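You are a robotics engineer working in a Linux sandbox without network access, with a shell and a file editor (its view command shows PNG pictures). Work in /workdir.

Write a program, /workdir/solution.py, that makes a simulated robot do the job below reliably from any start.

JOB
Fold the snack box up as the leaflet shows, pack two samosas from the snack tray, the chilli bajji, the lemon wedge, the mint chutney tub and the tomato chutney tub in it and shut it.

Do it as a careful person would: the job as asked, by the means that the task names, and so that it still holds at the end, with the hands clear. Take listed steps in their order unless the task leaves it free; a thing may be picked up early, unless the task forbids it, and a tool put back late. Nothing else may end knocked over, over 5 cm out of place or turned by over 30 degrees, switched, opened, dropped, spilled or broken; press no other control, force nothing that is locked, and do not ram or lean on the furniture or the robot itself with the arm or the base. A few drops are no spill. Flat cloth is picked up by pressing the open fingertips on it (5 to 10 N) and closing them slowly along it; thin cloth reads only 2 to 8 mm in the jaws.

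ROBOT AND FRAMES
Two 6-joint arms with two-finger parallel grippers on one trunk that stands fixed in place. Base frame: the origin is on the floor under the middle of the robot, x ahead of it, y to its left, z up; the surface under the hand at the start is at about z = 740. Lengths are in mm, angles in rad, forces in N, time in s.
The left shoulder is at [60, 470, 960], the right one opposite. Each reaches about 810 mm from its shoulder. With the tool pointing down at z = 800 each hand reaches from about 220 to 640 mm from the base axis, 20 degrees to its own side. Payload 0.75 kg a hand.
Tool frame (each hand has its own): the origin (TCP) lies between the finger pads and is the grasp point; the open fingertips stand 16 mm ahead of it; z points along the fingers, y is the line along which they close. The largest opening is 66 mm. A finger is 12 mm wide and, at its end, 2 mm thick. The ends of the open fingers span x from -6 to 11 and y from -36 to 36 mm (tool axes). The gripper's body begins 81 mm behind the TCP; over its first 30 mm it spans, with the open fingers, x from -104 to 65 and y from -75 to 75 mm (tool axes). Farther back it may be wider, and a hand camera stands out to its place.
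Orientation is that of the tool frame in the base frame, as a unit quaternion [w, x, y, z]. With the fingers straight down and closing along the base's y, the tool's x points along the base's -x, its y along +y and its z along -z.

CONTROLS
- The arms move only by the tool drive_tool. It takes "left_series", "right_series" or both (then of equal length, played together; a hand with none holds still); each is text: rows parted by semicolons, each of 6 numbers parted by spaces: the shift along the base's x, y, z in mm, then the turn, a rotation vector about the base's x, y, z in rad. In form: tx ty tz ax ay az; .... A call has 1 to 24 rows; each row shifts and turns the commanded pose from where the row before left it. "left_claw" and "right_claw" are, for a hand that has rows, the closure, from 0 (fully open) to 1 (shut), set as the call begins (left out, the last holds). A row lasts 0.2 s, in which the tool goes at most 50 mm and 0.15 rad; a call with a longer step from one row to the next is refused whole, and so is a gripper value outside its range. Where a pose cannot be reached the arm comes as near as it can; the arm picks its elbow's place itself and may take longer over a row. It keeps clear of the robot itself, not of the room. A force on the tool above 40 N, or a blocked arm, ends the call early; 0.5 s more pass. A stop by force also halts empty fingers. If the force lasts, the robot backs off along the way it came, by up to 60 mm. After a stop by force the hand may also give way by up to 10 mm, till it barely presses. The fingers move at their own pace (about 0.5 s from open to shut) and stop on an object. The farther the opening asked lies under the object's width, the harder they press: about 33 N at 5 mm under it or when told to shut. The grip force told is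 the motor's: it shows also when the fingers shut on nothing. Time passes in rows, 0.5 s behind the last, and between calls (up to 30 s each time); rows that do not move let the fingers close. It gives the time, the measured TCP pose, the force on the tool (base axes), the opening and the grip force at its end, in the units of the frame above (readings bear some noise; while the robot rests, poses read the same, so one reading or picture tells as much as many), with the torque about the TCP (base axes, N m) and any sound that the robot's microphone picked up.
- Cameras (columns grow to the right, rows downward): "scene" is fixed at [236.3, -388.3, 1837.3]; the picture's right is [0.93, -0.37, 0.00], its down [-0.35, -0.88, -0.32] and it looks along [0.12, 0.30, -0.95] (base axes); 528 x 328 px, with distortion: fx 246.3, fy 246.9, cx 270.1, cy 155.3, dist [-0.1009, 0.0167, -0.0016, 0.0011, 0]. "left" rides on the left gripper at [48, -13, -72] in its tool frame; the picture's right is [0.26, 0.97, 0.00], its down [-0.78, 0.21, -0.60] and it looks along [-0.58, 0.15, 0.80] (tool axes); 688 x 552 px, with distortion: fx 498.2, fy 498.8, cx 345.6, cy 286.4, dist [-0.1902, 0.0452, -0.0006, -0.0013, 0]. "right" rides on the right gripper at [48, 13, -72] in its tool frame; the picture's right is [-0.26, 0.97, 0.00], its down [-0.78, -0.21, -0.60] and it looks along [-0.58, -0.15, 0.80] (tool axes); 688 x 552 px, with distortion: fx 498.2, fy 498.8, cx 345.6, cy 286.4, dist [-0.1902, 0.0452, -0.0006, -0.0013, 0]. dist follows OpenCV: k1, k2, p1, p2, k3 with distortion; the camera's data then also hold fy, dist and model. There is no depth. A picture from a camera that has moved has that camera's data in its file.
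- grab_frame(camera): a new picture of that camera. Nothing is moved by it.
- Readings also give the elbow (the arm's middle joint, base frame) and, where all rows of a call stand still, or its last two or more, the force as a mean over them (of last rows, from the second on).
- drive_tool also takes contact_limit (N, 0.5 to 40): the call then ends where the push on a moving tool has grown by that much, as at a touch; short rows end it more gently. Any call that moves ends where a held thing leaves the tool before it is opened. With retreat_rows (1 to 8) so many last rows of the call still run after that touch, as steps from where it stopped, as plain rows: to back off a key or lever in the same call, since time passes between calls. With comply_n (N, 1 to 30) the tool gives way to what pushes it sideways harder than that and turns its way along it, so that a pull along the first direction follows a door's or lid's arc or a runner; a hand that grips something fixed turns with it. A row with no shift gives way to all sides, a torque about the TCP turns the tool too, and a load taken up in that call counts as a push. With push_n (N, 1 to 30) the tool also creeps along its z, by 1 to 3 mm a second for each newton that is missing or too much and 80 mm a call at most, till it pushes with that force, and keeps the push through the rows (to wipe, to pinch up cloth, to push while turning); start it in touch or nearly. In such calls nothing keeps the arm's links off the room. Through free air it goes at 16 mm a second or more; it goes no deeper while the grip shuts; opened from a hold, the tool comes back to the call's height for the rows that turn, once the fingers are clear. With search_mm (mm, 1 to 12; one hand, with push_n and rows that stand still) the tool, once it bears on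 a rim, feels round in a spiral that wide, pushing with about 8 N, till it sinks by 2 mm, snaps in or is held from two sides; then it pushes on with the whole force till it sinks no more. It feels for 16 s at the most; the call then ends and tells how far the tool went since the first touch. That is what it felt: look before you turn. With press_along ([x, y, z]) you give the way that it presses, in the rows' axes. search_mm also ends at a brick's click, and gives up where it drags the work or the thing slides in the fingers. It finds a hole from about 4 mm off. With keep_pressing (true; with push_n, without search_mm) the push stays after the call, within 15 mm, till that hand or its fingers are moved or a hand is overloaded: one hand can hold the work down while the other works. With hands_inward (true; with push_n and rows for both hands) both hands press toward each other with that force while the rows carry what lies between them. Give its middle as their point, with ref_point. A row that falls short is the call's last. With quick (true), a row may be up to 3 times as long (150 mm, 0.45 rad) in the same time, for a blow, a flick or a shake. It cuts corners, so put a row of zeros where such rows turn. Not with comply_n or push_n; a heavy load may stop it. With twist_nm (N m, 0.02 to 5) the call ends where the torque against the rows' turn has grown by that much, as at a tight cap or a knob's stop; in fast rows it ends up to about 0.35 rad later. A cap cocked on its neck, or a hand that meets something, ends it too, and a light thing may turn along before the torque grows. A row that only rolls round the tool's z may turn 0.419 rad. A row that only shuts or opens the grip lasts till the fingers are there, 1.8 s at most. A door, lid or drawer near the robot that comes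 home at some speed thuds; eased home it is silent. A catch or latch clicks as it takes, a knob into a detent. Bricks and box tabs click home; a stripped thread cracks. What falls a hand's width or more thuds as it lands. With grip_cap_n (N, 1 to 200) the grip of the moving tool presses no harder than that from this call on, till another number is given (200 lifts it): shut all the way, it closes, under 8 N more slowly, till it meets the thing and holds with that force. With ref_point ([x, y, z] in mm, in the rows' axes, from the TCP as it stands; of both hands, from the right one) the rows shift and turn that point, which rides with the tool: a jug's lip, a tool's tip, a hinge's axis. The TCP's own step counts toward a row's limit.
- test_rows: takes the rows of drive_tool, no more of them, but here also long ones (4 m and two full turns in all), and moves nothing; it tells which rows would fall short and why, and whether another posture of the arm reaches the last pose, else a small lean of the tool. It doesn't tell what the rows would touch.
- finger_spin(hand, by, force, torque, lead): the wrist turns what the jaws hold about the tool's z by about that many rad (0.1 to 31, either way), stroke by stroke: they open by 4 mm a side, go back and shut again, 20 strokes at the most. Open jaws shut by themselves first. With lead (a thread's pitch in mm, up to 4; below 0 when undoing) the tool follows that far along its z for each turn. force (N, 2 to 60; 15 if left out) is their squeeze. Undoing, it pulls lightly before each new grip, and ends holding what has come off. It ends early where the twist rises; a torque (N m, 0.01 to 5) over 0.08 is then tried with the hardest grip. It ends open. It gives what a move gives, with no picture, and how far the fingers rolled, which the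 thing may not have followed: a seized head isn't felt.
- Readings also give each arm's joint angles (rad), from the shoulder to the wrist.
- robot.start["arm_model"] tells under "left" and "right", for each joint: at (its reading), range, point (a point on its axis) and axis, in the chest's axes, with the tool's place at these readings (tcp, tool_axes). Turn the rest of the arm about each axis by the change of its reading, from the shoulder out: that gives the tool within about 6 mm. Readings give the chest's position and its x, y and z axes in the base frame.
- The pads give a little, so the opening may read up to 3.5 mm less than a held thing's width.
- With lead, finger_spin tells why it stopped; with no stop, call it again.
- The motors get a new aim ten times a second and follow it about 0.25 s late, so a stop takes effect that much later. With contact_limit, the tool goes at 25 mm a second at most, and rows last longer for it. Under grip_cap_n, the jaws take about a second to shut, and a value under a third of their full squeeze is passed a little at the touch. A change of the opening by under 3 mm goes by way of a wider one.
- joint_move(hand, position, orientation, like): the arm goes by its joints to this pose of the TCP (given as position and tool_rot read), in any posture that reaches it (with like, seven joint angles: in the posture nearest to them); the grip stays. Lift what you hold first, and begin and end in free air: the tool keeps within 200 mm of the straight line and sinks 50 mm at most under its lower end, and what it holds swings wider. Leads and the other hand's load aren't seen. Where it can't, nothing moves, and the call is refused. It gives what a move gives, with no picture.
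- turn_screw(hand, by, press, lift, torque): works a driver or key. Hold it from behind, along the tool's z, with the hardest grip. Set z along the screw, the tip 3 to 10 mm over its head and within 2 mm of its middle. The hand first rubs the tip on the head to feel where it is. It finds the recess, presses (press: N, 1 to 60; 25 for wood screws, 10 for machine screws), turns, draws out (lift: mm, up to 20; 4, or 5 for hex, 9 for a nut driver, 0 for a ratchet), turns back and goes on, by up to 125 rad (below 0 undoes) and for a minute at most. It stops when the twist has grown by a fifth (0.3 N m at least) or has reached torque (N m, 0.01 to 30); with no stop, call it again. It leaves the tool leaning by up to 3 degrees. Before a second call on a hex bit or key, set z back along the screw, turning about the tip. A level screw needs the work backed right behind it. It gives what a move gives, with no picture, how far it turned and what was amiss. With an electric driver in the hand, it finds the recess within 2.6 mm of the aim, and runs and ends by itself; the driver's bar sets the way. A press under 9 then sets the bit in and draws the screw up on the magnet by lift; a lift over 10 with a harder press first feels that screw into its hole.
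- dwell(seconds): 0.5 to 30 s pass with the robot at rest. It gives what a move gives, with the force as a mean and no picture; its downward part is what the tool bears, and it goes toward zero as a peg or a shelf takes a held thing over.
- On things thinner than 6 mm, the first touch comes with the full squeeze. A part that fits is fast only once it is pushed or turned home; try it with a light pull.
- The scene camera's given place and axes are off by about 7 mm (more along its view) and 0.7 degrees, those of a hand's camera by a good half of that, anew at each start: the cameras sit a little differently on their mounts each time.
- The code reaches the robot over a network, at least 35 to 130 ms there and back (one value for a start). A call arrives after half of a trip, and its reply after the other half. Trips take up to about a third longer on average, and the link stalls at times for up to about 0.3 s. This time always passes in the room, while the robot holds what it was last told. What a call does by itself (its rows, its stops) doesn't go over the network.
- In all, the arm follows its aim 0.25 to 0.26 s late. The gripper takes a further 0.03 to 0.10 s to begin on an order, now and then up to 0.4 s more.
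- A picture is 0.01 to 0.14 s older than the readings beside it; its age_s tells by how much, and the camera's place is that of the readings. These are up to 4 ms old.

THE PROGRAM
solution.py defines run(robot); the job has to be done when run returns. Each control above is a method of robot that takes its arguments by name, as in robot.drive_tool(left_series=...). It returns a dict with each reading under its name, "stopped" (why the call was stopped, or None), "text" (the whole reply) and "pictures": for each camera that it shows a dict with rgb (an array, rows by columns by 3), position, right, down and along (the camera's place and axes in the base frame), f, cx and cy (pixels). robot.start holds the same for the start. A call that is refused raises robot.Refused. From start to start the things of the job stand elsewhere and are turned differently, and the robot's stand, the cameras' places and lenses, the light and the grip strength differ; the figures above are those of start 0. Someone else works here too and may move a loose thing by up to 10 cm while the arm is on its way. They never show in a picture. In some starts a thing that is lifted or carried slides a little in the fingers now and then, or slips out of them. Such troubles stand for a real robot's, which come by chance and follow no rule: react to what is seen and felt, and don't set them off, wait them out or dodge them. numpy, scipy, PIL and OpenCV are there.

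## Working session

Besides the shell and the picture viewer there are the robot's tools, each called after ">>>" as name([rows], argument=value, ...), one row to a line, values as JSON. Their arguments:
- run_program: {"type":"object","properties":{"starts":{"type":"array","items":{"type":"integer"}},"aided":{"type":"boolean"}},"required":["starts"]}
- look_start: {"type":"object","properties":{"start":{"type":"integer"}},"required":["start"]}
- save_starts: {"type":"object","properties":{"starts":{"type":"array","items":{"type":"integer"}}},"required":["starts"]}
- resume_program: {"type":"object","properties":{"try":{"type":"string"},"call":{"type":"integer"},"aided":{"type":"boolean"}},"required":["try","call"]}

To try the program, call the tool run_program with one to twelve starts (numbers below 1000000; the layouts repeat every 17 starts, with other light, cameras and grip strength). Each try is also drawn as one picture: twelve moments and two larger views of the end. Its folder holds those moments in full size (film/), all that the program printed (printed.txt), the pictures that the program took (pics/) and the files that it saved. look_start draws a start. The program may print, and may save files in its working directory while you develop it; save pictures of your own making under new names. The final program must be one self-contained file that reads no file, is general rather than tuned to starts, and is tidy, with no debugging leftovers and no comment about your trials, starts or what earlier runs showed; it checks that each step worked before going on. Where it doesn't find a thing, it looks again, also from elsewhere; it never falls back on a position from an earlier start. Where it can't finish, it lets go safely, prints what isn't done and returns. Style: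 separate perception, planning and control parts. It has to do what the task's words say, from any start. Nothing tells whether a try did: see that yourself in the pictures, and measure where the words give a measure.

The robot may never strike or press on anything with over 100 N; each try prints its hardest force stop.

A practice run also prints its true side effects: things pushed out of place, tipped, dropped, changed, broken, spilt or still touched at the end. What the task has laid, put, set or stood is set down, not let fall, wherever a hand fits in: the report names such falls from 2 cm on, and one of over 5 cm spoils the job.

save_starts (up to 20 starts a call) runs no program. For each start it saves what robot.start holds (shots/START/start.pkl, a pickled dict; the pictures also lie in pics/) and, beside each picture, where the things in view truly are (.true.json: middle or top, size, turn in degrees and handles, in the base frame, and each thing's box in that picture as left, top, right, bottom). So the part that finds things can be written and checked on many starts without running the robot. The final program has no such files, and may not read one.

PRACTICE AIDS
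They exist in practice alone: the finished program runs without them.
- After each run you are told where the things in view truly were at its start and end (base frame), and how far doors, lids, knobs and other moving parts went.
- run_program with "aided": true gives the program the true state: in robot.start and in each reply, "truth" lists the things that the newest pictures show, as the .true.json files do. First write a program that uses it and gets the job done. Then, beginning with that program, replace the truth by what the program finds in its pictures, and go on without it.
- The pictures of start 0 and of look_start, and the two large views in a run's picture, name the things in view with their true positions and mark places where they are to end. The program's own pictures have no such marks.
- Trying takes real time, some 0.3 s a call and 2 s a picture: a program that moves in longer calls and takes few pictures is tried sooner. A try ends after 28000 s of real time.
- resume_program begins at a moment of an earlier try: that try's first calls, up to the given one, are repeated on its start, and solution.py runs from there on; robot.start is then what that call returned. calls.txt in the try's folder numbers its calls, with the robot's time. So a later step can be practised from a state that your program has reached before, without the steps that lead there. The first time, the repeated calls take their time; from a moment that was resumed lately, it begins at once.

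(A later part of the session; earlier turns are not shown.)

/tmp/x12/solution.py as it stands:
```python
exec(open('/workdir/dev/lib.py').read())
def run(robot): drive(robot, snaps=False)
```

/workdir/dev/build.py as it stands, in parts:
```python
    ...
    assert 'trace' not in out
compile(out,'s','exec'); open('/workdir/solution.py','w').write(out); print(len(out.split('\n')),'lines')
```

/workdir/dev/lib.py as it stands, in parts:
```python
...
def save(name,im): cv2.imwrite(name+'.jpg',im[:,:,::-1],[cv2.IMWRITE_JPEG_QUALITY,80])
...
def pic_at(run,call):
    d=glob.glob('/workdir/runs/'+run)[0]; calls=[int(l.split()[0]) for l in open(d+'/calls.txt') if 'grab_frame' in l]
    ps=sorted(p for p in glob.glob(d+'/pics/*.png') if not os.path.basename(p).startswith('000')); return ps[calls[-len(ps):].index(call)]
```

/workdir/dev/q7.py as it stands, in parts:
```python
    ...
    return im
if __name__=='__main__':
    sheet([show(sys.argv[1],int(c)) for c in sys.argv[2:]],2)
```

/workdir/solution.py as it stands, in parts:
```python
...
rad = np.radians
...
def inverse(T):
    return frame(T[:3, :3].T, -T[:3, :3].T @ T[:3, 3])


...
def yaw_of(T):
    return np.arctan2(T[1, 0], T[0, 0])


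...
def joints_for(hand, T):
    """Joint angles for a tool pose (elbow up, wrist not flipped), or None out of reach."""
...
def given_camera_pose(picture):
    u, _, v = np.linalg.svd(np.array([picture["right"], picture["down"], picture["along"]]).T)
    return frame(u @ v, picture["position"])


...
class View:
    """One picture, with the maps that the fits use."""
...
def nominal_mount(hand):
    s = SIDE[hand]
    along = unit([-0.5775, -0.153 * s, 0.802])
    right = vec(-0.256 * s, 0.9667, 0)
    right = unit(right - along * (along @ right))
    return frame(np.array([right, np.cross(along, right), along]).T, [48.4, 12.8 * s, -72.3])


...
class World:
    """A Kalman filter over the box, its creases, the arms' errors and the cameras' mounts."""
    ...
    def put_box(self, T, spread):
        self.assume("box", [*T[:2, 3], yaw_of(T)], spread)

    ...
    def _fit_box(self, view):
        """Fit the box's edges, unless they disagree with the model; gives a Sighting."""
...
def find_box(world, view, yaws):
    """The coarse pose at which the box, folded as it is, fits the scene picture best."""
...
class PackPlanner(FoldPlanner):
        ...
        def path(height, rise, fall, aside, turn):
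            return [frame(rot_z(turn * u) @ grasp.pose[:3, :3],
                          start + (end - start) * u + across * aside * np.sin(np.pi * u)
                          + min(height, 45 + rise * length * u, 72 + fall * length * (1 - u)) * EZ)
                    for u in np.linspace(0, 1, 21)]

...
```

```bash
cd /workdir; ls runs/075_start91 runs/075_start91/pics | head -80; sed -n 1,330p src/b_perception.py
```

```text
runs/075_start91:
calls.txt
film
film.png
pics
printed.txt
solution.py

runs/075_start91/pics:
000_left.json
000_left.png
000_right.json
000_right.png
000_scene.json
000_scene.png
002_scene.json
002_scene.png
004_left.json
004_left.png
005_right.json
005_right.png
008_left.json
008_left.png
009_right.json
009_right.png
012_left.json
012_left.png
013_right.json
013_right.png
016_left.json
016_left.png
017_right.json
017_right.png
023_scene.json
023_scene.png
025_left.json
025_left.png
026_right.json
026_right.png
029_left.json
029_left.png
030_right.json
030_right.png
033_left.json
033_left.png
034_right.json
034_right.png
037_left.json
037_left.png
038_right.json
038_right.png
044_scene.json
044_scene.png
046_left.json
046_left.png
047_right.json
047_right.png
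050_left.json
050_left.png
051_right.json
051_right.png
054_left.json
054_left.png
055_right.json
055_right.png
058_left.json
058_left.png
059_right.json
059_right.png
065_scene.json
065_scene.png
067_left.json
067_left.png
068_right.json
068_right.png
071_left.json
071_left.png
072_right.json
072_right.png
075_left.json


# ======================================================================================
# Perception
# ======================================================================================

class View:
    """One picture, with the maps that the fits use."""

    def __init__(self, camera, picture, q=None, opening=OPEN):
        self.camera, self.q, self.opening = camera, q, opening
        self.lens = Lens(picture)
        self.rgb = np.asarray(picture["rgb"])
        smooth = cv2.GaussianBlur(self.rgb.astype(np.float32), (0, 0), 0.8)
        self.smooth = smooth
        self.tan = np.log((smooth[..., 0] + 25) / (smooth[..., 2] + 25))
        self.light = np.log(smooth.mean(2) + 25)
        size = 3 if camera == "scene" else 9
        dark = (smooth.max(2) < 62) & (self.tan < 0.3)
        dark = cv2.morphologyEx(dark.astype(np.uint8), cv2.MORPH_OPEN, np.ones((size, size)))
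        self.hidden = cv2.dilate(dark, np.ones((size + 2, size + 2)))


def sample(image, pixels, order=1):
    return map_coordinates(image, [pixels[..., 1], pixels[..., 0]], order=order, mode="nearest")


def strongest_steps(response, count):
    """Sub-pixel places (from the middle) and heights of the highest peaks in each row."""
    middle = response[:, 1:-1]
    peaks = np.where((middle >= response[:, :-2]) & (middle > response[:, 2:]), middle, 0)
    order = np.argsort(-peaks, axis=1)[:, :count]
    a, b, c = (np.take_along_axis(response, order + k, 1) for k in (0, 1, 2))
    place = order + 1 - response.shape[1] // 2 + np.clip(
        0.5 * (a - c) / np.minimum(a - 2 * b + c, -1e-9), -0.5, 0.5)
    return place, np.take_along_axis(peaks, order, 1)


def nominal_mount(hand):
    s = SIDE[hand]
    along = unit([-0.5775, -0.153 * s, 0.802])
    right = vec(-0.256 * s, 0.9667, 0)
    right = unit(right - along * (along @ right))
    return frame(np.array([right, np.cross(along, right), along]).T, [48.4, 12.8 * s, -72.3])


def finger_edges(opening):
    """Points on the fingers' outlines (tool frame), directions along them and into them."""
    points, along, into = [], [], []
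    for s in (-1, 1):
        def at(x, y, z):
            return vec(x, s * (opening / 2 + y), z)
        for a, b, first, last in ((at(-1.05, 0, 16), at(-21.15, 5.5, -40), 0.1, 0.9),
                                  (at(8.7, 2, 16), at(16.05, 17.5, -20), 0.06, 0.75),
                                  (at(8.7, 0, 16), at(-1.05, 0, 16), 0.2, 0.8)):
            for u in np.linspace(first, last, 10):
                p = a + u * (b - a)
                points.append(p)
                along.append(unit(b - a))
                into.append(at(2, 2 + 0.15 * (16 - p[2]), p[2] - 6) - p)
    return np.array(points), np.array(along), np.array(into)


def outline_samples(spacing):
    """Points round every panel: panel, flat place, outward direction, weight, and if on a crease."""
    rows = []
    shapes = [(name, p.outline, {*p.creased, len(p.outline) - 1}, True) for name, p in PANELS.items()]
    for name, outline, creased, solid in shapes + [("floor", slot, (), False) for slot in SLOTS]:
        for i, (a, b) in enumerate(zip(outline, np.roll(outline, -1, 0))):
            length = np.linalg.norm(b - a)
            if length < 8:
                continue
            out = vec(b[1] - a[1], a[0] - b[0]) / length
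            if inside_polygon(((a + b) / 2 + out * 0.5)[None], outline)[0] == solid:
                out = -out
            count = max(2, int(length / spacing / (1 + (i in creased))))
            for u in np.linspace(2.5 / length, 1 - 2.5 / length, count):
                rows.append((name, a + u * (b - a), out, min(1.0, 4 / count), i in creased))
    return [np.array(column) for column in zip(*rows)]


EDGE_PANEL, EDGE_PLACE, EDGE_OUT, EDGE_WEIGHT, EDGE_CREASED = outline_samples(6.0)


class World:
    """A Kalman filter over the box, its creases, the arms' errors and the cameras' mounts."""

    LOCAL = vec(0.8, 0.8, 0.8, 0.003, 0.003, 0.003)     # what the arm model leaves unexplained

    def __init__(self, scene_picture):
        self.scene = given_camera_pose(scene_picture)
        self.forget()

    def forget(self):
        spreads = {"box": [300, 300, 3], "scene": [7, 7, 10, 0.012, 0.012, 0.012]}
        for hand in HANDS:
            spreads[hand, "joints"] = rad([1, 1, 1, 2.5, 2.5, 3])
            spreads[hand, "stand"] = [1.5, 1.5, 1.2, 0.002, 0.002, 0.002]
            spreads[hand, "local"] = self.LOCAL
            spreads[hand, "mount"] = [3.5, 3.5, 3.5, 0.005, 0.005, 0.005]
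        spreads.update({name: [1e-4] for name in CREASES})
        self.at, first = {}, 0
        for key, spread in spreads.items():
            self.at[key] = slice(first, first + len(spread))
            first += len(spread)
        self.x = np.zeros(first)
        self.P = np.diag(np.concatenate(list(spreads.values())) ** 2)
        self.last_seen_from = {}
        self.locked = set()             # creases that the tabs hold fast

    # ---- what the state says ---------------------------------------------------------

    def _nudge(self, key):
        v = self.x[self.at[key]]
        return frame(rot(v[3:]), v[:3])

    def _stand(self, hand):
        middle = frame(p=(420, 0, TABLE_Z))
        return middle @ self._nudge((hand, "stand")) @ inverse(middle)

    def box(self):
        return on_table(*self.x[self.at["box"]])

    def angle(self, name):
        return self.x[self.at[name]][0]

    def angles(self):
        return {name: self.angle(name) for name in CREASES}

    def frames(self, **angles):
        """The panels' frames; some creases may be given other angles."""
        return panel_frames(self.box(), {**self.angles(), **angles})

    def spread(self, key):
        return np.sqrt(np.diag(self.P)[self.at[key]])

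    def tool(self, hand, q):
        """Where the tool truly is when the joints read q."""
        return (self._stand(hand) @ forward(hand, q + self.x[self.at[hand, "joints"]])
                @ self._nudge((hand, "local")))

    def readings_for(self, hand, T):
        """What the joints read when the tool truly is at T (None out of reach)."""
        q = joints_for(hand, inverse(self._stand(hand)) @ T @ inverse(self._nudge((hand, "local"))))
        return None if q is None else q - self.x[self.at[hand, "joints"]]

    def mount(self, hand):
        v, nominal = self.x[self.at[hand, "mount"]], nominal_mount(hand)
        return frame(rot(v[3:]) @ nominal[:3, :3], nominal[:3, 3] + v[:3])

    def camera(self, view):
        if view.camera == "scene":
            v = self.x[self.at["scene"]]
            return frame(rot(v[3:]) @ self.scene[:3, :3], self.scene[:3, 3] + v[:3])
        return self.tool(view.camera, view.q) @ self.mount(view.camera)

    # ---- changes that the robot knows of ---------------------------------------------

    def assume(self, key, value, spread):
        at = self.at[key]
        self.x[at] = value
        self.P[at, :] = 0
        self.P[:, at] = 0
        self.P[at, at] = np.diag(np.atleast_1d(spread) ** 2.0)

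    def put_box(self, T, spread):
        self.assume("box", [*T[:2, 3], yaw_of(T)], spread)

    @contextmanager
    def supposing(self, box=None, **angles):
        """For a while, take the box or some of its creases to be elsewhere."""
        state = self.x.copy()
        if box is not None:
            self.x[self.at["box"]] = [*box[:2, 3], yaw_of(box)]
        for name, angle in angles.items():
            self.x[self.at[name]] = angle
        try:
            yield
        finally:
            self.x = state

    def loosen(self, key, spread):
        self.P[self.at[key], self.at[key]] += np.diag(np.atleast_1d(spread) ** 2.0)

    def jostle(self):
        """The box has been handled: it and its loose panels may have shifted a little."""
        self.loosen("box", [1.5, 1.5, 0.008])
        for name in set(CREASES) - self.locked:
            self.loosen(name, rad(1.5 if 0.1 < abs(self.angle(name)) else 0.3))

    def _arm_moved(self, view):
        T, before = forward(view.camera, view.q), self.last_seen_from.get(view.camera)
        self.last_seen_from[view.camera] = T
        if before is not None:
            shift, turn = step_between(before, T)
            keep = 0.95 * np.exp(-np.linalg.norm(shift) / 200 - np.linalg.norm(turn))
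            at = self.at[view.camera, "local"]
            self.x[at] *= keep
            self.P[at, :] *= keep
            self.P[:, at] *= keep
            self.loosen((view.camera, "local"), self.LOCAL * np.sqrt(1 - keep ** 2))

    # ---- derivatives -----------------------------------------------------------------

    def _camera_jacobian(self, view, points, gradient):
        """Change of gradient . (point as the camera sees it) with each state."""
        J = np.zeros((len(points), len(self.x)))

        def rigid(key, centre, axes):
            J[:, self.at[key]] = -np.c_[gradient @ axes, np.cross(points - centre, gradient) @ axes]

        eye = self.camera(view)[:3, 3]
        if view.camera == "scene":
            rigid("scene", eye, np.eye(3))
            return J
        hand = view.camera
        tool, joints, axes = arm_chain(hand, view.q + self.x[self.at[hand, "joints"]])
        rigid((hand, "stand"), vec(420, 0, TABLE_Z), np.eye(3))
        rigid((hand, "local"), tool[:3, 3], tool[:3, :3])
        rigid((hand, "mount"), eye, tool[:3, :3])
        J[:, self.at[hand, "joints"]] = -np.array(
            [np.cross(points - p, gradient) @ a for p, a in zip(joints, axes)]).T
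        return J

    def _box_jacobian(self, frames, panels, points, gradient):
        J = np.zeros((len(points), len(self.x)))
        J[:, self.at["box"]] = np.c_[gradient[:, :2],
                                     np.cross(points - frames["floor"][:3, 3], gradient)[:, 2]]
        for name in set(panels):
            rows = panels == name
            for crease in lineage(name):
                T, panel = frames[crease], PANELS[crease]
                J[rows, self.at[crease].start] = (
                    np.cross(points[rows] - apply(T, panel.pivot), gradient[rows])
                    @ (T[:3, :3] @ panel.axis))
        return J

    # ---- fitting edges ---------------------------------------------------------------

    def _fit(self, measure, widest, guess=0.0):
        """Iterated update from edge searches; gives the last search and which points agree."""
        x0, P0 = self.x.copy(), self.P.copy()
        self.x = x0 + guess
        found = None
        for reach in [r for r in (60, 40, 26, 16, 10, 6, 4) if r <= widest]:
            found = measure(P0, reach)
            if found is None:
                self.x = x0
                return None, None
            J, places, heights, noise, weight = (found[k] for k in
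                                                 ("J", "places", "heights", "noise", "weight"))
            start = self.x.copy()
            for tolerance in (reach / 2, reach / 4, reach / 6):
                miss = places - (J @ (self.x - start))[:, None]
                scale = np.maximum(noise, tolerance)[:, None]
                belief = heights / (1 + (miss / scale) ** 2)
                pick = belief.argmax(1)[:, None]
                w = weight * np.take_along_axis(belief, pick, 1)[:, 0] / scale[:, 0] ** 2
                target = np.take_along_axis(places, pick, 1)[:, 0] + J @ (start - x0)
                P = np.linalg.solve(np.eye(len(x0)) + P0 @ (J.T * w) @ J, P0)
                self.x = x0 + P @ (J.T @ (w * target))
        self.P = (P + P.T) / 2
        miss = abs(places - (J @ (self.x - start))[:, None])
        return found, ((miss < 2 * noise[:, None]) & (heights > 0.3)).any(1)

    @staticmethod
    def _across(view, Q, along, outward):
        """Pixels of edge points (camera frame), outward normals and their gradients."""
        uv = view.lens.pixels(Q)
        tangent = view.lens.pixels(Q + 0.3 * along) - uv
        normal = np.c_[-tangent[:, 1], tangent[:, 0]]
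        normal /= np.maximum(np.linalg.norm(normal, axis=1, keepdims=True), 1e-9)
        side = (normal * (view.lens.pixels(Q + 0.3 * outward) - uv)).sum(1)
        normal *= np.where(side < 0, -1, 1)[:, None]
        gradient = np.array([((view.lens.pixels(Q + 0.1 * e) - uv) * normal).sum(1) / 0.1
                             for e in np.eye(3)]).T
        return uv, normal, gradient

    def see_fingers(self, views):
        """Find a camera's place on its hand from the open fingers' outlines; gives the share seen.

        In the mean of several pictures the fingers stay sharp and what lies behind them evens out.
        """
        view, hand, light = views[0], views[0].camera, np.mean([view.light for view in views], 0)
        points, along, into = finger_edges(OPEN)

        def measure(_, reach):
            C = self.mount(hand)
            R = C[:3, :3]
            uv, normal, gradient = self._across(view, apply(inverse(C), points), along @ R, -into @ R)
            line = uv[:, None] + np.arange(-reach, reach + 1)[None, :, None] * normal[:, None]
            profile = sample(light, line)
            darkest = np.percentile(sample(light, uv), 10)
            response = np.gradient(profile, axis=1) * (np.roll(profile, 3, 1) < darkest + 0.7)
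            places, heights = strongest_steps(response, 3)
            gradient = gradient @ R.T
            J = np.zeros((len(points), len(self.x)))
            J[:, self.at[hand, "mount"]] = -np.c_[gradient, np.cross(points - C[:3, 3], gradient)]
            return dict(J=J, places=places, heights=np.clip(heights / 0.1 - 0.3, 0, 1),
                        noise=np.full(len(points), 0.6), weight=np.full(len(points), 0.3))

        dark = np.clip(light - np.percentile(light, 8), 0, 0.6)

        def contrast(shift):
            Q = apply(inverse(shifted(self.mount(hand), shift)), [points, points + 0.3 * into])
            edge, inside = view.lens.pixels(Q)
            step = 12 * (inside - edge) / np.linalg.norm(inside - edge, axis=1, keepdims=True)
            return (sample(dark, edge - step) - sample(dark, edge + step)).sum()

        guess = np.zeros(len(self.x))
        guess[self.at[hand, "mount"]][:3] = max(product(range(-12, 13, 2), repeat=3), key=contrast)
        _, agree = self._fit(measure, 26, guess)
        return agree.mean()

    def covered(self, view):
        """Mask of the part of a picture that the robot itself covers."""
        if view.camera == "scene":
            return view.hidden
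        mask = np.zeros(view.light.shape, np.uint8)
        to_camera = inverse(self.mount(view.camera))
        for s in (-1, 1):
            corners = FINGER * [1, s, 1] + [0, s * view.opening / 2, 0]
            pairs = (corners[:, None] + corners[None]).reshape(-1, 3) / 2
            uv = view.lens.pixels(apply(to_camera, pairs))
            cv2.fillConvexPoly(mask, cv2.convexHull(np.clip(uv, -2000, 2000).astype(np.int32)), 1)
        return cv2.dilate(mask, np.ones((9, 9)))

    def _box_edges(self, view, frames):
        """The edges that this view should show, each on the face turned to the camera."""
        C = self.camera(view)
```

View /workdir/runs/075_start91/film.png

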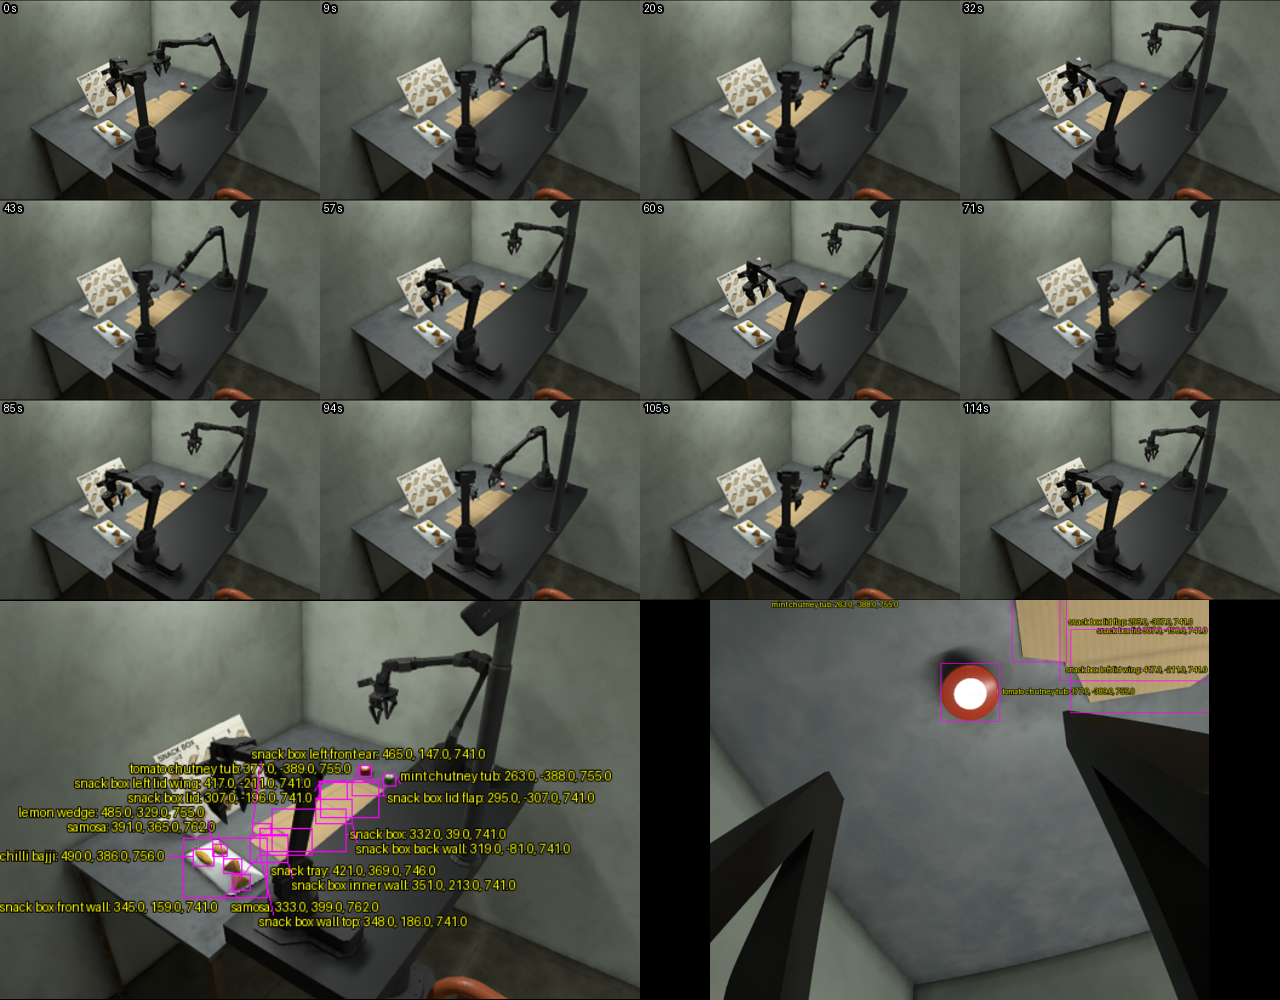

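```bash
cd /workdir; sed -n 330,500p src/b_perception.py; ls dev; cat runs/075_start91/pics/004_left.json
```

```text
        C = self.camera(view)
        eye = C[:3, 3]
        points, outward, along = (np.zeros((len(EDGE_PANEL), 3)) for _ in range(3))
        facing = np.zeros(len(EDGE_PANEL))
        for name, T in frames.items():
            rows = EDGE_PANEL == name
            count = rows.sum()
            height = apply(inverse(T), eye)[2] - CARD / 2
            points[rows] = apply(T, np.c_[EDGE_PLACE[rows], np.full(count, CARD * (height > 0))])
            outward[rows] = np.c_[EDGE_OUT[rows], np.zeros(count)] @ T[:3, :3].T
            along[rows] = np.cross(T[:3, 2], outward[rows])
            facing[rows] = abs(height) / np.linalg.norm(points[rows] - eye, axis=1)
        Q = apply(inverse(C), points)
        ok = view.lens.shows(Q) & (facing > 0.12) & (points[:, 0] > DECK_X + 5)
        ok[ok] = ray_hits(frames, eye, (points - 0.3 * outward - eye)[ok]).min(0) > 1 - 2 / Q[ok, 2]
        if not ok.any():
            return None
        R = C[:3, :3]
        uv, normal, gradient = self._across(view, Q[ok], along[ok] @ R, outward[ok] @ R)
        per_mm = view.lens.focal[0] / Q[ok, 2]
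        beyond = view.lens.rays(uv + normal * np.where(EDGE_CREASED[ok], 1.2 * per_mm, 3 * per_mm + 1)[:, None])
        on_card = np.isfinite(ray_hits(frames, eye, beyond @ R.T).min(0))
        further = view.lens.rays(uv + normal * 6 * per_mm[:, None])
        keep = ~EDGE_CREASED[ok] | ~(on_card | np.isfinite(ray_hits(frames, eye, further @ R.T).min(0)))
        edges = dict(panels=EDGE_PANEL[ok], points=points[ok], uv=uv, normal=normal,
                     gradient=gradient @ R.T, on_card=on_card, weight=EDGE_WEIGHT[ok],
                     noise=np.hypot(0.4, np.where(on_card | EDGE_CREASED[ok], 0.8, 0.4) * per_mm))
        return {key: value[keep] for key, value in edges.items()} if keep.any() else None

    def see_box(self, *views, states=({},)):
        """Update from pictures; of several states of the creases, take on the one they bear out.

        Tells whether the pictures agree with the model.
        """
        for view in views:
            if view.camera != "scene":
                self._arm_moved(view)
        x0, P0, tried = self.x, self.P, []
        for state in states:
            self.x, self.P = x0.copy(), P0.copy()
            for name, angle in state.items():
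                self.assume(name, angle, rad(5))
            sightings = [self._fit_box(view) for view in views]
            score = sum(one.support() for one in sightings) - sum(map(self._misplaced, views)) / 60
            tried.append((score, sightings, self.x, self.P))
        _, sightings, self.x, self.P = max(tried, key=lambda one: one[0])
        for view, sighting in zip(views, sightings):  # trace
            trace("look", view, sighting)
        return not any(sighting.fails() for sighting in sightings)

    def _misplaced(self, view):
        """The area, in square mm, in which the model and the picture differ on what is card."""
        C, step = self.camera(view), 8
        pixels = np.mgrid[4:view.lens.size[0]:step, 4:view.lens.size[1]:step].reshape(2, -1).T
        pixels = pixels[sample(view.hidden | self.covered(view), pixels, 0) == 0]
        on_card = np.isfinite(ray_hits(self.frames(), C[:3, 3], view.lens.rays(pixels) @ C[:3, :3].T).min(0))
        tan = sample(view.tan, pixels, 0)
        looks_card = tan > np.median(tan[on_card] if on_card.any() else tan) - 0.17
        return (on_card != looks_card).sum() * (step * (C[2, 3] - TABLE_Z) / view.lens.focal[0]) ** 2

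    def _fit_box(self, view):
        """Fit the box's edges, unless they disagree with the model; gives a Sighting."""
        hidden = view.hidden | self.covered(view)

        def measure(P0, reach):
            frames = self.frames()
            e = self._box_edges(view, frames)
            if e is None:
                return None
            J = (self._camera_jacobian(view, e["points"], e["gradient"])
                 + self._box_jacobian(frames, e["panels"], e["points"], e["gradient"]))
            offsets = np.arange(-reach, reach + 1)
            line = e["uv"][:, None] + offsets[None, :, None] * e["normal"][:, None]
            free = (sample(hidden, line, 0) == 0) & (line > 1).all(2) & (line < view.lens.size - 2).all(2)
            tan_drop = -np.gradient(sample(view.tan, line), axis=1) / 0.06
            light_step = abs(np.gradient(sample(view.light, line), axis=1)) / 0.05
            response = np.where(e["on_card"][:, None], light_step * (reach <= 6), tan_drop)
            expected = np.sqrt(((J @ P0) * J).sum(1))
            response *= free & (abs(offsets) <= 3.5 * expected[:, None] + 4)
            places, heights = strongest_steps(response, 3)
            e.update(J=J, places=places, heights=np.clip(heights - 0.4, 0, 1),
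                     weight=e["weight"] * np.where(e["on_card"], 0.3, 1),
                     clear=free[:, max(0, reach - 3):reach + 4].all(1))
            return e

        x0, P0, tried = self.x.copy(), self.P.copy(), []
        doubt = np.zeros(len(x0))
        doubt[self.at["box"]] = self.spread("box") + [2, 2, 0.008]
        for name in set(CREASES) - self.locked:
            doubt[self.at[name]] = min(self.spread(name)[0], rad(3))
        draws = np.random.default_rng(0).normal(size=(4, len(x0)))
        for widen, guess in [(0, 0.0), (2.5, 0.0)] + [(2.5, 1.5 * doubt * draw) for draw in draws]:
            self.x, self.P = x0.copy(), P0 + np.diag((widen * doubt) ** 2)
            sighting = Sighting(*self._fit(measure, 10 if view.camera == "scene" else 60, guess))
            tried.append((sighting.share() - 0.08 * (widen > 0), self.x, self.P, sighting))
            if sighting.share() > 0.75 or sighting.sought < 12:
                break
        _, self.x, self.P, sighting = max(tried, key=lambda one: one[0])
        if sighting.share() < 0.55:
            self.x, self.P = x0, P0
        return sighting


class Sighting:
    """How many of the box's edge points a picture should show, and how many it does."""

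    def __init__(self, edges, agree):
        self.edges, self.agree = edges, agree  # trace
        self.sought = self.found = self.faint_sought = self.faint_found = 0
        if edges is not None:
            plain, faint = edges["clear"] & ~edges["on_card"], edges["clear"] & edges["on_card"]
            self.sought, self.found = plain.sum(), (plain & agree).sum()
            self.faint_sought, self.faint_found = faint.sum(), (faint & agree).sum()

    def share(self):
        return self.found / (self.sought + 1)

    def support(self):
        """Edges that are seen against other card are faint, and count less."""
        return 3 * self.found - 2 * self.sought + 0.8 * self.faint_found - 0.4 * self.faint_sought

    def fails(self):
        return self.sought >= 20 and self.share() < 0.55


def find_box(world, view, yaws):
    """The coarse pose at which the box, folded as it is, fits the scene picture best."""
    cell, half = 5.0, 84
    tan, seen, X, Y = plan_view(world, view, view.tan, TABLE_Z + CARD, cell, (450, 0), (1400, 1800))
    low, high = np.percentile(tan[seen & (abs(X - 450) < 220) & (abs(Y) < 420)], [15, 94])
    evidence = np.clip((tan - (low + high) / 2) / (high - low) * 4, -1, 1) * seen
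    eye = world.camera(view)[:3, 3] - world.box()[:3, 3]

    def draw(yaw):
        shape = np.zeros((2 * half + 1,) * 2, np.uint8)
        for name, T in panel_frames(frame(rot_z(yaw)), world.angles()).items():
            corners = apply(T, np.c_[PANELS[name].outline, np.zeros(len(PANELS[name].outline))])
            corners = (eye + (corners - eye) * eye[2] / (eye[2] - corners[:, 2:]))[:, :2] / cell + half
            cv2.fillPoly(shape, [np.round(corners * 16).astype(np.int32)], 1, shift=4)
        ring = cv2.dilate(shape, np.ones((9, 9))) - shape
        return 1.3 * shape - cv2.erode(shape, np.ones((9, 9))) - 1.3 * ring

    return best_match(evidence.astype(np.float32), X, Y, yaws, draw, half)


# ---- food, tubs, tray and leaflet ----------------------------------------------------

COMPASS = _ring(1, 0, 24)[:, :2]


def plan_view(world, view, image, height, cell, middle=(500, 0), size=(900, 1500)):
    """A map of a picture as if seen from straight above, and the places of its cells."""
    X, Y = np.meshgrid(*(np.arange(m - s / 2, m + s / 2, cell) for m, s in zip(middle, size)))
    Q = apply(inverse(world.camera(view)), np.stack([X, Y, np.full(X.shape, height)], -1))
    uv = view.lens.pixels(Q)
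    seen = view.lens.shows(Q, 1) & (sample(world.covered(view), uv, 0) == 0)
    return sample(image, uv).astype(np.float32), seen, X, Y


def best_match(evidence, X, Y, yaws, draw, half):
    """The pose at which a pattern, drawn for each yaw, fits a map best."""
    top = (-np.inf, None)
    for yaw in yaws:
        template = draw(yaw).astype(np.float32)
        score = cv2.matchTemplate(evidence, template / abs(template).sum(), cv2.TM_CCORR)
        row, col = np.unravel_index(score.argmax(), score.shape)
        if score[row, col] > top[0]:
            top = score[row, col], on_table(X[0, col + half], Y[row + half, 0], yaw)
    return top[1]


__pycache__
aa.py
armerr.pkl
build.py
c1.py
c2.py
cam.py
dd.sh
dg.sh
dry.py
dry.sh
e1.py
e2.py
ed.py
exp.py
f1.py
f2.py
f3.py
fallback_067.py
final_v1.py
g1.py
id1.py
id2.py
id3.py
id4.py
kin.py
l2.sh
last.sh
lay.py
lg.sh
lib.py
mounts.pkl
o1.py
p1.py
p2.py
piv.py
pk.py
q1.py
q2.py
q3.py
q4.py
q5.py
q6.py
q7.py
q8.py
q9.py
r1.py
sh.py
t1.py
top.py
w0.pkl
w1.pkl
w1.py
w10.pkl
w14.pkl
w16.pkl
w2.pkl
w3.pkl
w4.pkl
w5.pkl
w6.pkl
w7.pkl
w9.pkl
x1.py
{"position": [248.0, 113.6, 1032.1], "right": [0.0909, 0.9958, -0.0017], "down": [0.7968, -0.0717, 0.6], "along": [0.5974, -0.0559, -0.7999], "f": 498.2, "cx": 345.6, "cy": 286.4, "fy": 498.8, "dist": [-0.1902, 0.0452, -0.0006, -0.0013, 0], "model": "radial", "age_s": 0.041}
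```

```bash
cd /workdir; python - <<'E'
from PIL import Image
d='runs/075_start91/pics/'
ns=['002_scene','004_left','005_right','008_left','009_right','012_left','013_right','016_left','017_right']
W=Image.new('RGB',(3*516,3*414))
for i,n in enumerate(ns):
    im=Image.open(d+n+'.png').convert('RGB'); im.thumbnail((516,414)); W.paste(im,((i%3)*516,(i//3)*414))
W.save('v/a.png')
E
```

```text
(no output)
```

View /workdir/v/a.png

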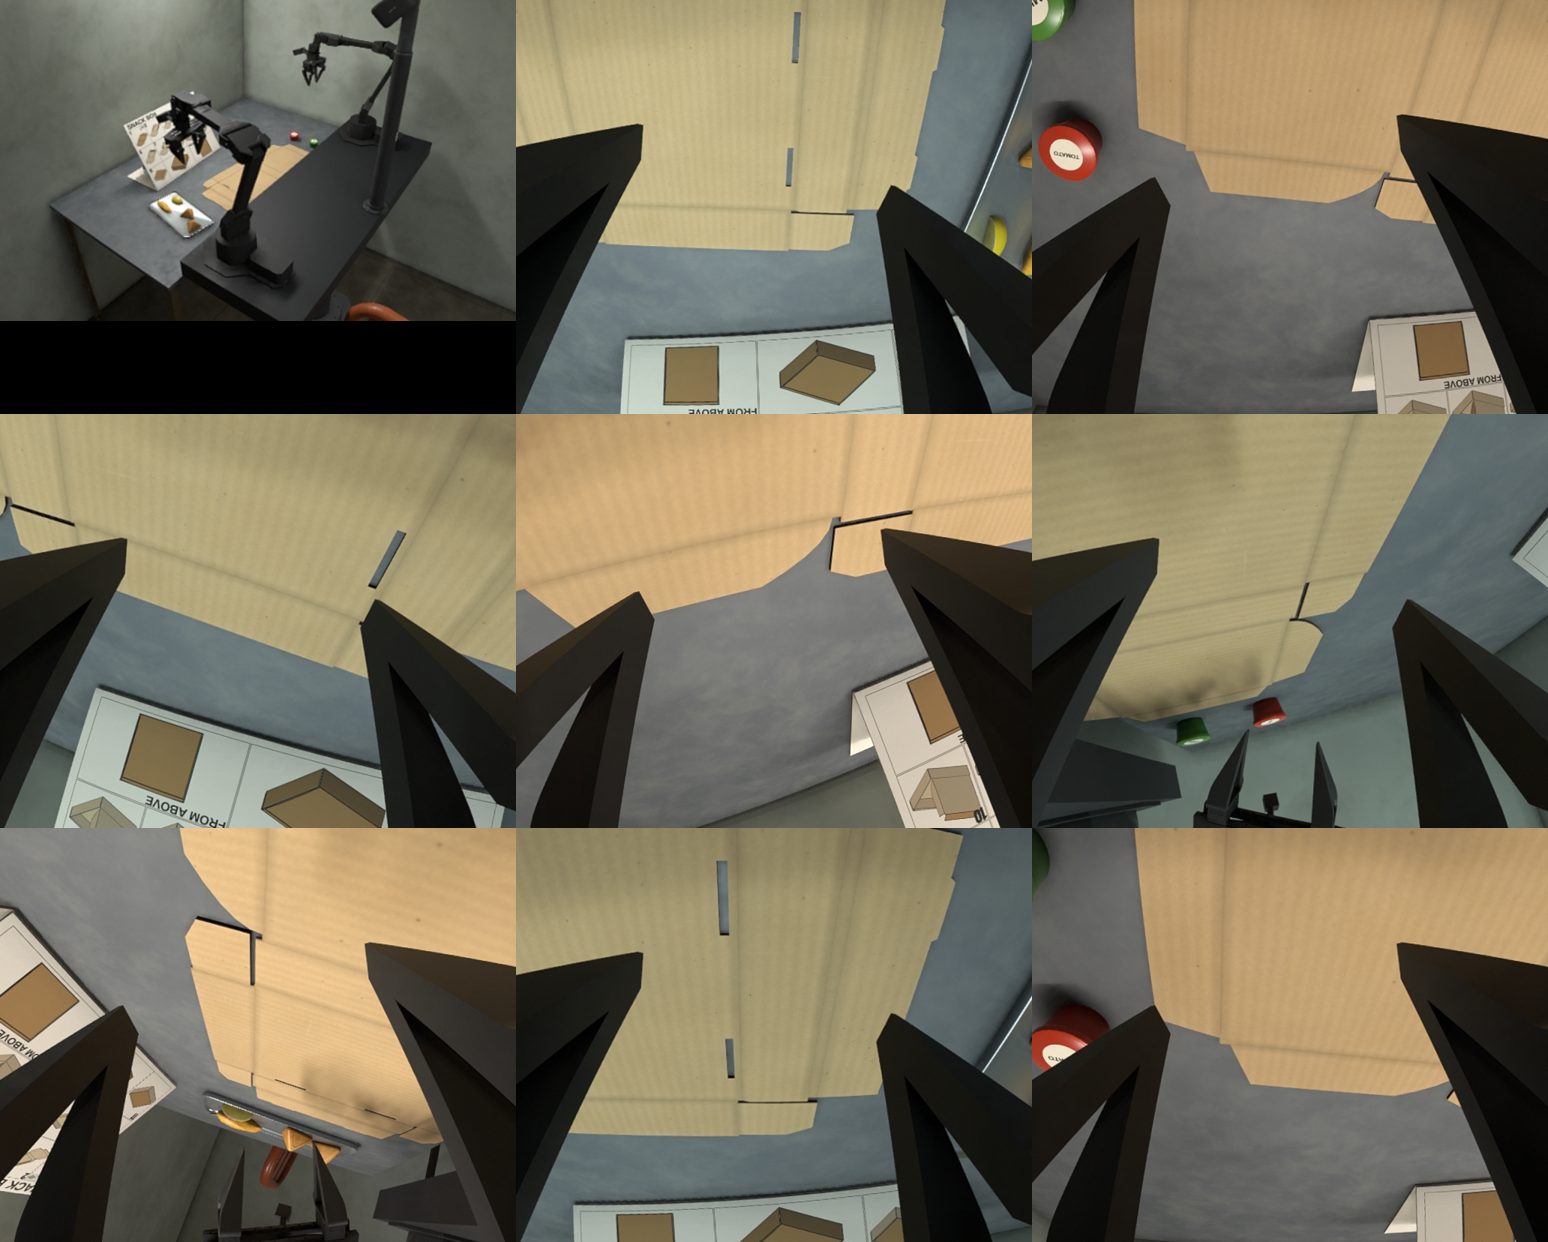

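```bash
cd /workdir; cat > dev/cal1.py <<'E'
import sys, json, glob, os, numpy as np
from PIL import Image
sys.path.insert(0,'/workdir')
import importlib.util
spec=importlib.util.spec_from_file_location('S',os.environ.get('SOL','/workdir/solution.py')); S=importlib.util.module_from_spec(spec); spec.loader.exec_module(S)
def pic(f):
    p=json.load(open(f[:-4]+'.json')); p['rgb']=np.array(Image.open(f).convert('RGB')); return p
def view(f):
    cam=f[:-4].split('_')[-1]; p=pic(f)
    if cam=='scene': return S.View('scene',p)
    q=S.joints_for(cam,S.given_camera_pose(p)@S.inverse(S.nominal_mount(cam)))
    return S.View(cam,p,q)
if __name__=='__main__':
    d=sys.argv[1]
    fs=sorted(glob.glob(d+'/pics/*.png'))
    sc=[f for f in fs if 'scene' in f]
    for f in sc[:5]:
        w=S.World(pic(sc[0])); v=view(f)
        T=S.find_box(w,v,S.rad(np.arange(0,360,3)))
        w.put_box(T,[8,8,0.04]); s=w._fit_box(v)
        print(f,T[:2,3],np.degrees(S.yaw_of(T)),s.found,s.sought,w.x[:3])
E
python dev/cal1.py runs/075_start91; cat runs/075_start91/pics/002_scene.json
```

```text
runs/075_start91/pics/000_scene.png [330.  70.] 84.0 116 146 [331.92466529  66.91373929   1.46101239]
runs/075_start91/pics/002_scene.png [ 385. -110.] -87.0 59 175 [ 385.         -110.           -1.51843645]
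runs/075_start91/pics/023_scene.png [ 385. -110.] -87.0 56 175 [ 385.         -110.           -1.51843645]
runs/075_start91/pics/044_scene.png [ 385. -110.] -87.0 61 176 [ 385.         -110.           -1.51843645]
runs/075_start91/pics/065_scene.png [ 385. -110.] -87.0 61 176 [ 385.         -110.           -1.51843645]
{"position": [-547.9, 1190.2, 1782.6], "right": [-0.8129, -0.5824, 0.0], "down": [-0.309, 0.4313, -0.8476], "along": [0.4936, -0.689, -0.5306], "f": 424.3, "cx": 270.1, "cy": 155.3, "fy": 425.3, "dist": [-0.1009, 0.0167, -0.0016, 0.0011, 0], "model": "radial", "age_s": 0.048}
```

```bash
cd /workdir; for s in 97 88 90 101 85; do echo == $s; grep -v "drive_tool$" runs/075_start$s/calls.txt | grep -v dwell | awk '{printf "%s:%s:%s ", $1,$2,$4} END{print ""}' | cut -c1-900; done; head -5 runs/075_start97/calls.txt; ls runs/075_start97/pics | grep scene.png;  ls runs/075_start88/pics | grep scene.png; ls runs/075_start90/pics | grep scene.png; ls runs/075_start101/pics | grep scene.png; sed -n 500,618p src/b_perception.py
```

```text
== 97
2:2.8:grab_frame 4:6.4:grab_frame 5:6.6:grab_frame 7:9.0:grab_frame 8:9.2:grab_frame 10:14.2:grab_frame 11:14.4:grab_frame 13:19.6:grab_frame 14:19.8:grab_frame 16:24.3:grab_frame 17:24.7:grab_frame 20:28.6:grab_frame 23:33.3:grab_frame 26:37.9:grab_frame 29:43.0:grab_frame 32:47.8:grab_frame 35:52.3:grab_frame 38:56.8:grab_frame 41:61.5:grab_frame 44:66.4:grab_frame 46:68.6:grab_frame 59:99.0:grab_frame 61:103.8:grab_frame 64:113.0:grab_frame 69:130.0:grab_frame 87:175.3:joint_move 88:176.2:joint_move 91:185.1:grab_frame 103:223.8:grab_frame 108:240.5:grab_frame 120:277.2:grab_frame 125:294.6:grab_frame 139:344.2:grab_frame 144:361.0:grab_frame 163:414.5:grab_frame 179:456.3:grab_frame 182:465.7:grab_frame 185:473.5:grab_frame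 203:522.0:grab_frame 209:542.3:grab_frame 229:568.6:joint_move 231:570.6:joint_move 232:571.5:joint_move 234:573.5:joint_move 236:575.6:joint_move 237:576.5:joint
== 88
2:2.8:grab_frame 4:6.5:grab_frame 5:6.7:grab_frame 7:9.1:grab_frame 8:9.3:grab_frame 10:14.3:grab_frame 11:14.5:grab_frame 13:19.8:grab_frame 14:19.9:grab_frame 16:24.4:grab_frame 17:24.8:grab_frame 20:29.1:grab_frame 22:31.7:grab_frame 25:36.1:grab_frame 28:40.8:grab_frame 31:46.0:grab_frame 34:50.7:grab_frame 37:55.2:grab_frame 39:57.6:grab_frame 42:63.6:grab_frame 44:65.9:grab_frame 47:71.3:grab_frame 62:93.8:grab_frame 65:98.4:grab_frame 81:121.0:grab_frame 94:151.9:grab_frame 96:156.7:grab_frame 99:165.8:grab_frame 112:201.8:grab_frame 114:206.5:grab_frame 117:215.6:grab_frame 130:251.4:grab_frame 132:256.1:grab_frame 135:265.2:grab_frame 148:302.4:grab_frame 150:307.1:grab_frame 153:316.2:grab_frame 166:356.1:grab_frame 168:360.8:grab_frame 171:369.9:grab_frame 184:408.2:grab_frame 186:412.9:grab_frame 189:422.1:grab_frame 202:459.2:grab_frame 204:463.9:grab_frame 207:473.0:grab_fr
== 90
2:3.5:grab_frame 4:7.1:grab_frame 5:7.2:grab_frame 7:9.6:grab_frame 8:9.6:grab_frame 10:14.3:grab_frame 11:14.4:grab_frame 13:19.3:grab_frame 14:19.4:grab_frame 16:23.6:grab_frame 17:24.0:grab_frame 20:27.4:grab_frame 23:31.8:grab_frame 26:36.3:grab_frame 29:41.4:grab_frame 32:45.9:grab_frame 35:50.2:grab_frame 38:54.4:grab_frame 41:59.0:grab_frame 44:64.0:grab_frame 47:69.7:grab_frame 50:75.2:grab_frame 53:80.7:grab_frame 56:86.5:grab_frame 59:92.6:grab_frame 62:98.0:grab_frame 64:100.0:grab_frame 67:106.1:grab_frame 81:131.1:grab_frame 94:158.8:grab_frame 96:163.4:grab_frame 99:172.2:grab_frame 104:189.1:grab_frame 122:235.1:grab_frame 134:272.4:grab_frame 139:288.5:grab_frame 153:336.6:grab_frame 158:352.4:grab_frame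 177:403.3:grab_frame 193:443.8:grab_frame 196:452.9:grab_frame 199:460.4:grab_frame 217:507.2:grab_frame 223:526.8:grab_frame 238:548.3:joint_move 239:549.1:joint_move 24
== 101
2:3.3:grab_frame 4:6.9:grab_frame 5:7.0:grab_frame 7:9.3:grab_frame 8:9.4:grab_frame 10:14.5:grab_frame 11:14.6:grab_frame 13:19.9:grab_frame 14:20.0:grab_frame 16:24.2:grab_frame 17:24.7:grab_frame 20:28.4:grab_frame 22:30.4:grab_frame 35:60.8:grab_frame 37:65.3:grab_frame 40:74.2:grab_frame 53:105.6:grab_frame 55:110.2:grab_frame 58:119.3:grab_frame 63:136.0:grab_frame 81:182.3:grab_frame 93:220.4:grab_frame 98:237.2:grab_frame 112:285.0:grab_frame 117:301.5:grab_frame 136:354.5:grab_frame 152:395.5:grab_frame 155:404.6:grab_frame 158:411.8:grab_frame 176:458.1:grab_frame 181:475.0:grab_frame 201:499.9:joint_move 202:500.6:joint_move 209:511.8:grab_frame 221:548.5:grab_frame 235:569.9:grab_frame 246:593.4:grab_frame 249:602.4:grab_frame 254:617.7:grab_frame 273:668.7:grab_frame 289:708.4:grab_frame 292:717.4:grab_frame 295:724.7:grab_frame 315:783.1:grab_frame 320:801.0:grab_frame 333:
== 85
2:3.1:grab_frame 4:6.3:grab_frame 5:6.4:grab_frame 7:8.7:grab_frame 8:8.8:grab_frame 10:13.4:grab_frame 11:13.5:grab_frame 13:18.2:grab_frame 14:18.4:grab_frame 16:22.6:grab_frame 17:23.0:grab_frame 20:27.1:grab_frame 22:29.2:grab_frame 25:34.2:grab_frame 38:54.1:grab_frame 51:86.8:grab_frame 53:91.3:grab_frame 56:100.3:grab_frame 61:117.1:grab_frame 79:163.7:grab_frame 91:201.8:grab_frame 96:218.8:grab_frame 110:266.7:grab_frame 115:282.8:grab_frame 134:336.0:grab_frame 150:376.8:grab_frame 161:402.3:grab_frame 164:411.3:grab_frame 167:420.6:grab_frame 170:428.1:grab_frame 188:474.9:grab_frame 194:494.7:grab_frame 229:544.7:grab_frame 246:595.9:grab_frame 265:650.1:grab_frame 281:690.6:grab_frame 284:699.6:grab_frame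 287:707.0:grab_frame 307:766.1:grab_frame 312:783.9:grab_frame 324:816.3:grab_frame 332:832.9:joint_move 333:833.6:joint_move 339:851.0:grab_frame 350:877.7:grab_frame 359:
1 2.6 s drive_tool
2 2.8 s grab_frame
3 6.2 s drive_tool
4 6.4 s grab_frame
5 6.6 s grab_frame
000_scene.png
002_scene.png
074_scene.png
290_scene.png
469_scene.png
000_scene.png
002_scene.png
117_scene.png
140_scene.png
161_scene.png
182_scene.png
202_scene.png
222_scene.png
242_scene.png
263_scene.png
282_scene.png
301_scene.png
645_scene.png
667_scene.png
000_scene.png
002_scene.png
117_scene.png
293_scene.png
000_scene.png
002_scene.png
044_scene.png
068_scene.png
564_scene.png
577_scene.png

def pattern_axes(yaw, half, cell):
    """For the cells of a square pattern, their places along and across a direction."""
    x, y = np.meshgrid(*[np.arange(-half, half + 1) * cell] * 2)
    return x * np.cos(yaw) + y * np.sin(yaw), y * np.cos(yaw) - x * np.sin(yaw)


def find_leaflet(world, views):
    """The middle of the leaflet's front foot, x pointing behind it: a long pale edge."""
    cell, half, evidence = 5.0, 52, 0
    for view in views:
        blue, seen, X, Y = plan_view(world, view, np.log(view.smooth[..., 2] + 25), TABLE_Z, cell,
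                                     (630, 0), (700, 1100))
        blue = cv2.morphologyEx(blue * (X > 580), cv2.MORPH_CLOSE, np.ones((5, 15))) + blue * (X <= 580)
        evidence = evidence + np.clip(blue - np.median(blue[seen]) - 0.17, -0.15, 0.15) * seen

    def draw(yaw):
        behind, aside = pattern_axes(yaw, half, cell)
        face = (abs(behind - 20) < 20) & (abs(aside) < LEAFLET[1] / 2)
        return 2.0 * face - ((abs(behind - 5) < 35) & (abs(aside) < LEAFLET[1] / 2 + 40))

    return best_match(evidence.astype(np.float32), X, Y, rad(np.arange(-36, 37, 3)), draw, half)


def find_tray(world, views, food):
    """The tray's pose, from the outline that runs round the food."""
    cell, half, total, count = 3.0, 54, 0, 0
    middle = np.mean([thing.place()[:2] for thing in food], 0)
    for view in views:
        light, seen, X, Y = plan_view(world, view, view.light, TABLE_Z + 10, cell, middle, (420, 420))
        seen = cv2.erode(seen.astype(np.uint8), np.ones((3, 3)))
        total = total + np.clip(np.hypot(*np.gradient(light)), 0, 0.1) * seen
        count = count + seen
    evidence = ((total - 0.03 * count) / np.maximum(count, 1)).astype(np.float32)

    def draw(yaw):
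        along, across = pattern_axes(yaw, half, cell)
        beyond = np.maximum(abs(along) - TRAY[0] / 2, abs(across) - TRAY[1] / 2)
        return (abs(beyond + 3) < 4.5) - 0.7 * (abs(beyond - 9) < 4.5)

    return best_match(evidence, X, Y, rad(np.arange(0, 180, 3)), draw, half)


def things_coloured(red, yellow):
    """The things that have a colour, given as log red/green and log green/blue over the table's."""
    if red < -0.25:
        return [MINT]
    if red > 0.75:
        return [TOMATO]
    if red + yellow < 0.52 or red > 0.42:
        return []
    return [LEMON] if red < 0.17 + 0.03 * yellow else [SAMOSA, BAJJI]


def colour_patches(view):
    """Outlines of the strongly coloured patches in a picture, with the things they may be."""
    log = np.log(view.smooth + 12)
    red, yellow = log[..., 0] - log[..., 1], log[..., 1] - log[..., 2]
    grey = (view.hidden == 0) & (red + yellow < 0.35)
    if grey.mean() > 0.03:
        red, yellow = red - np.median(red[grey]), yellow - np.median(yellow[grey])
    masks = [(red < -0.1) & (yellow > 0.25), red > 0.45, red > 0.7]
    masks += [(abs(red - 0.28) < 0.27) & (red + yellow > least) for least in (0.33, 0.5, 0.68, 0.82)]
    for mask in masks:
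        mask = cv2.morphologyEx(mask.astype(np.uint8), cv2.MORPH_OPEN, np.ones((3, 3)))
        _, labels = cv2.connectedComponents(mask)
        for outline in cv2.findContours(mask, cv2.RETR_EXTERNAL, cv2.CHAIN_APPROX_NONE)[0]:
            if len(outline) > 40:
                patch = labels == labels[outline[0, 0, 1], outline[0, 0, 0]]
                yield things_coloured(np.median(red[patch]), np.median(yellow[patch])), outline[:, 0]


def fit_thing(name, C, rays, hidden):
    """Lay a thing's shape on an outline, given as rays from the camera at C; some are hidden."""
    kind, foot = KINDS[name], TABLE_Z + (0 if KINDS[name] is TUB else 3.5)
    sight = unit(rays.mean(0))
    if sight[2] > -0.4:
        return None
    distance = (foot + 12 - C[2, 3]) / sight[2]
    middle, facing = C[:3, 3] + sight * distance, oriented(sight, EY)

    def reach(directions):
        local = directions @ facing
        return distance * (local[:, :2] / local[:, 2:]) @ COMPASS.T

    extent = reach(rays)
    shown = extent[~hidden].max(0, initial=-1e3) > extent.max(0) - 0.3
    shown &= extent[hidden].max(0, initial=-1e3) < extent.max(0) - 1.5
    if shown.mean() < 0.5 or not 14 < extent.max() < 62:
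        return None

    def pose(v):
        return frame(rot_z(v[2]), (v[0], v[1], foot))

    def misses(v):
        miss = reach(apply(pose(v), kind.points) - C[:3, 3]).max(0) + v[3] - extent.max(0)
        return np.r_[np.where(shown, miss, np.minimum(miss, 0)), 2 * v[3]]

    yaws = np.arange(0, 2 * np.pi / kind.ways, 0.26) if kind.ways else [0.0]
    first = sorted((vec(*middle[:2], yaw, 0) for yaw in yaws), key=lambda v: misses(v).std())[:3]
    fit = min((least_squares(misses, v, x_scale=[1, 1, 0.03, 1], diff_step=1e-4, max_nfev=12)
               for v in first), key=lambda f: f.cost)
    return Thing(name, pose(fit.x), np.sqrt(2 * fit.cost / shown.sum()), shown.mean())


def find_things(world, view):
    """The food and the tubs that a hand's picture shows."""
    C = world.camera(view)
    blocked = cv2.dilate(world.covered(view), np.ones((5, 5)))
    blocked[:3] = blocked[-3:] = blocked[:, :3] = blocked[:, -3:] = 1
    fits = []
    for names, outline in colour_patches(view):
        rays, hidden = view.lens.rays(outline) @ C[:3, :3].T, blocked[outline[:, 1], outline[:, 0]] > 0
        fits += [fit_thing(name, C, rays, hidden) for name in names]
    things = []
    for thing in sorted(filter(None, fits), key=lambda t: (t.misfit + 0.3) / t.whole ** 2):
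        if thing.misfit < 2.0 * thing.whole and all(thing.distance(t) > 24 for t in things):
            things.append(thing)
    return things
```

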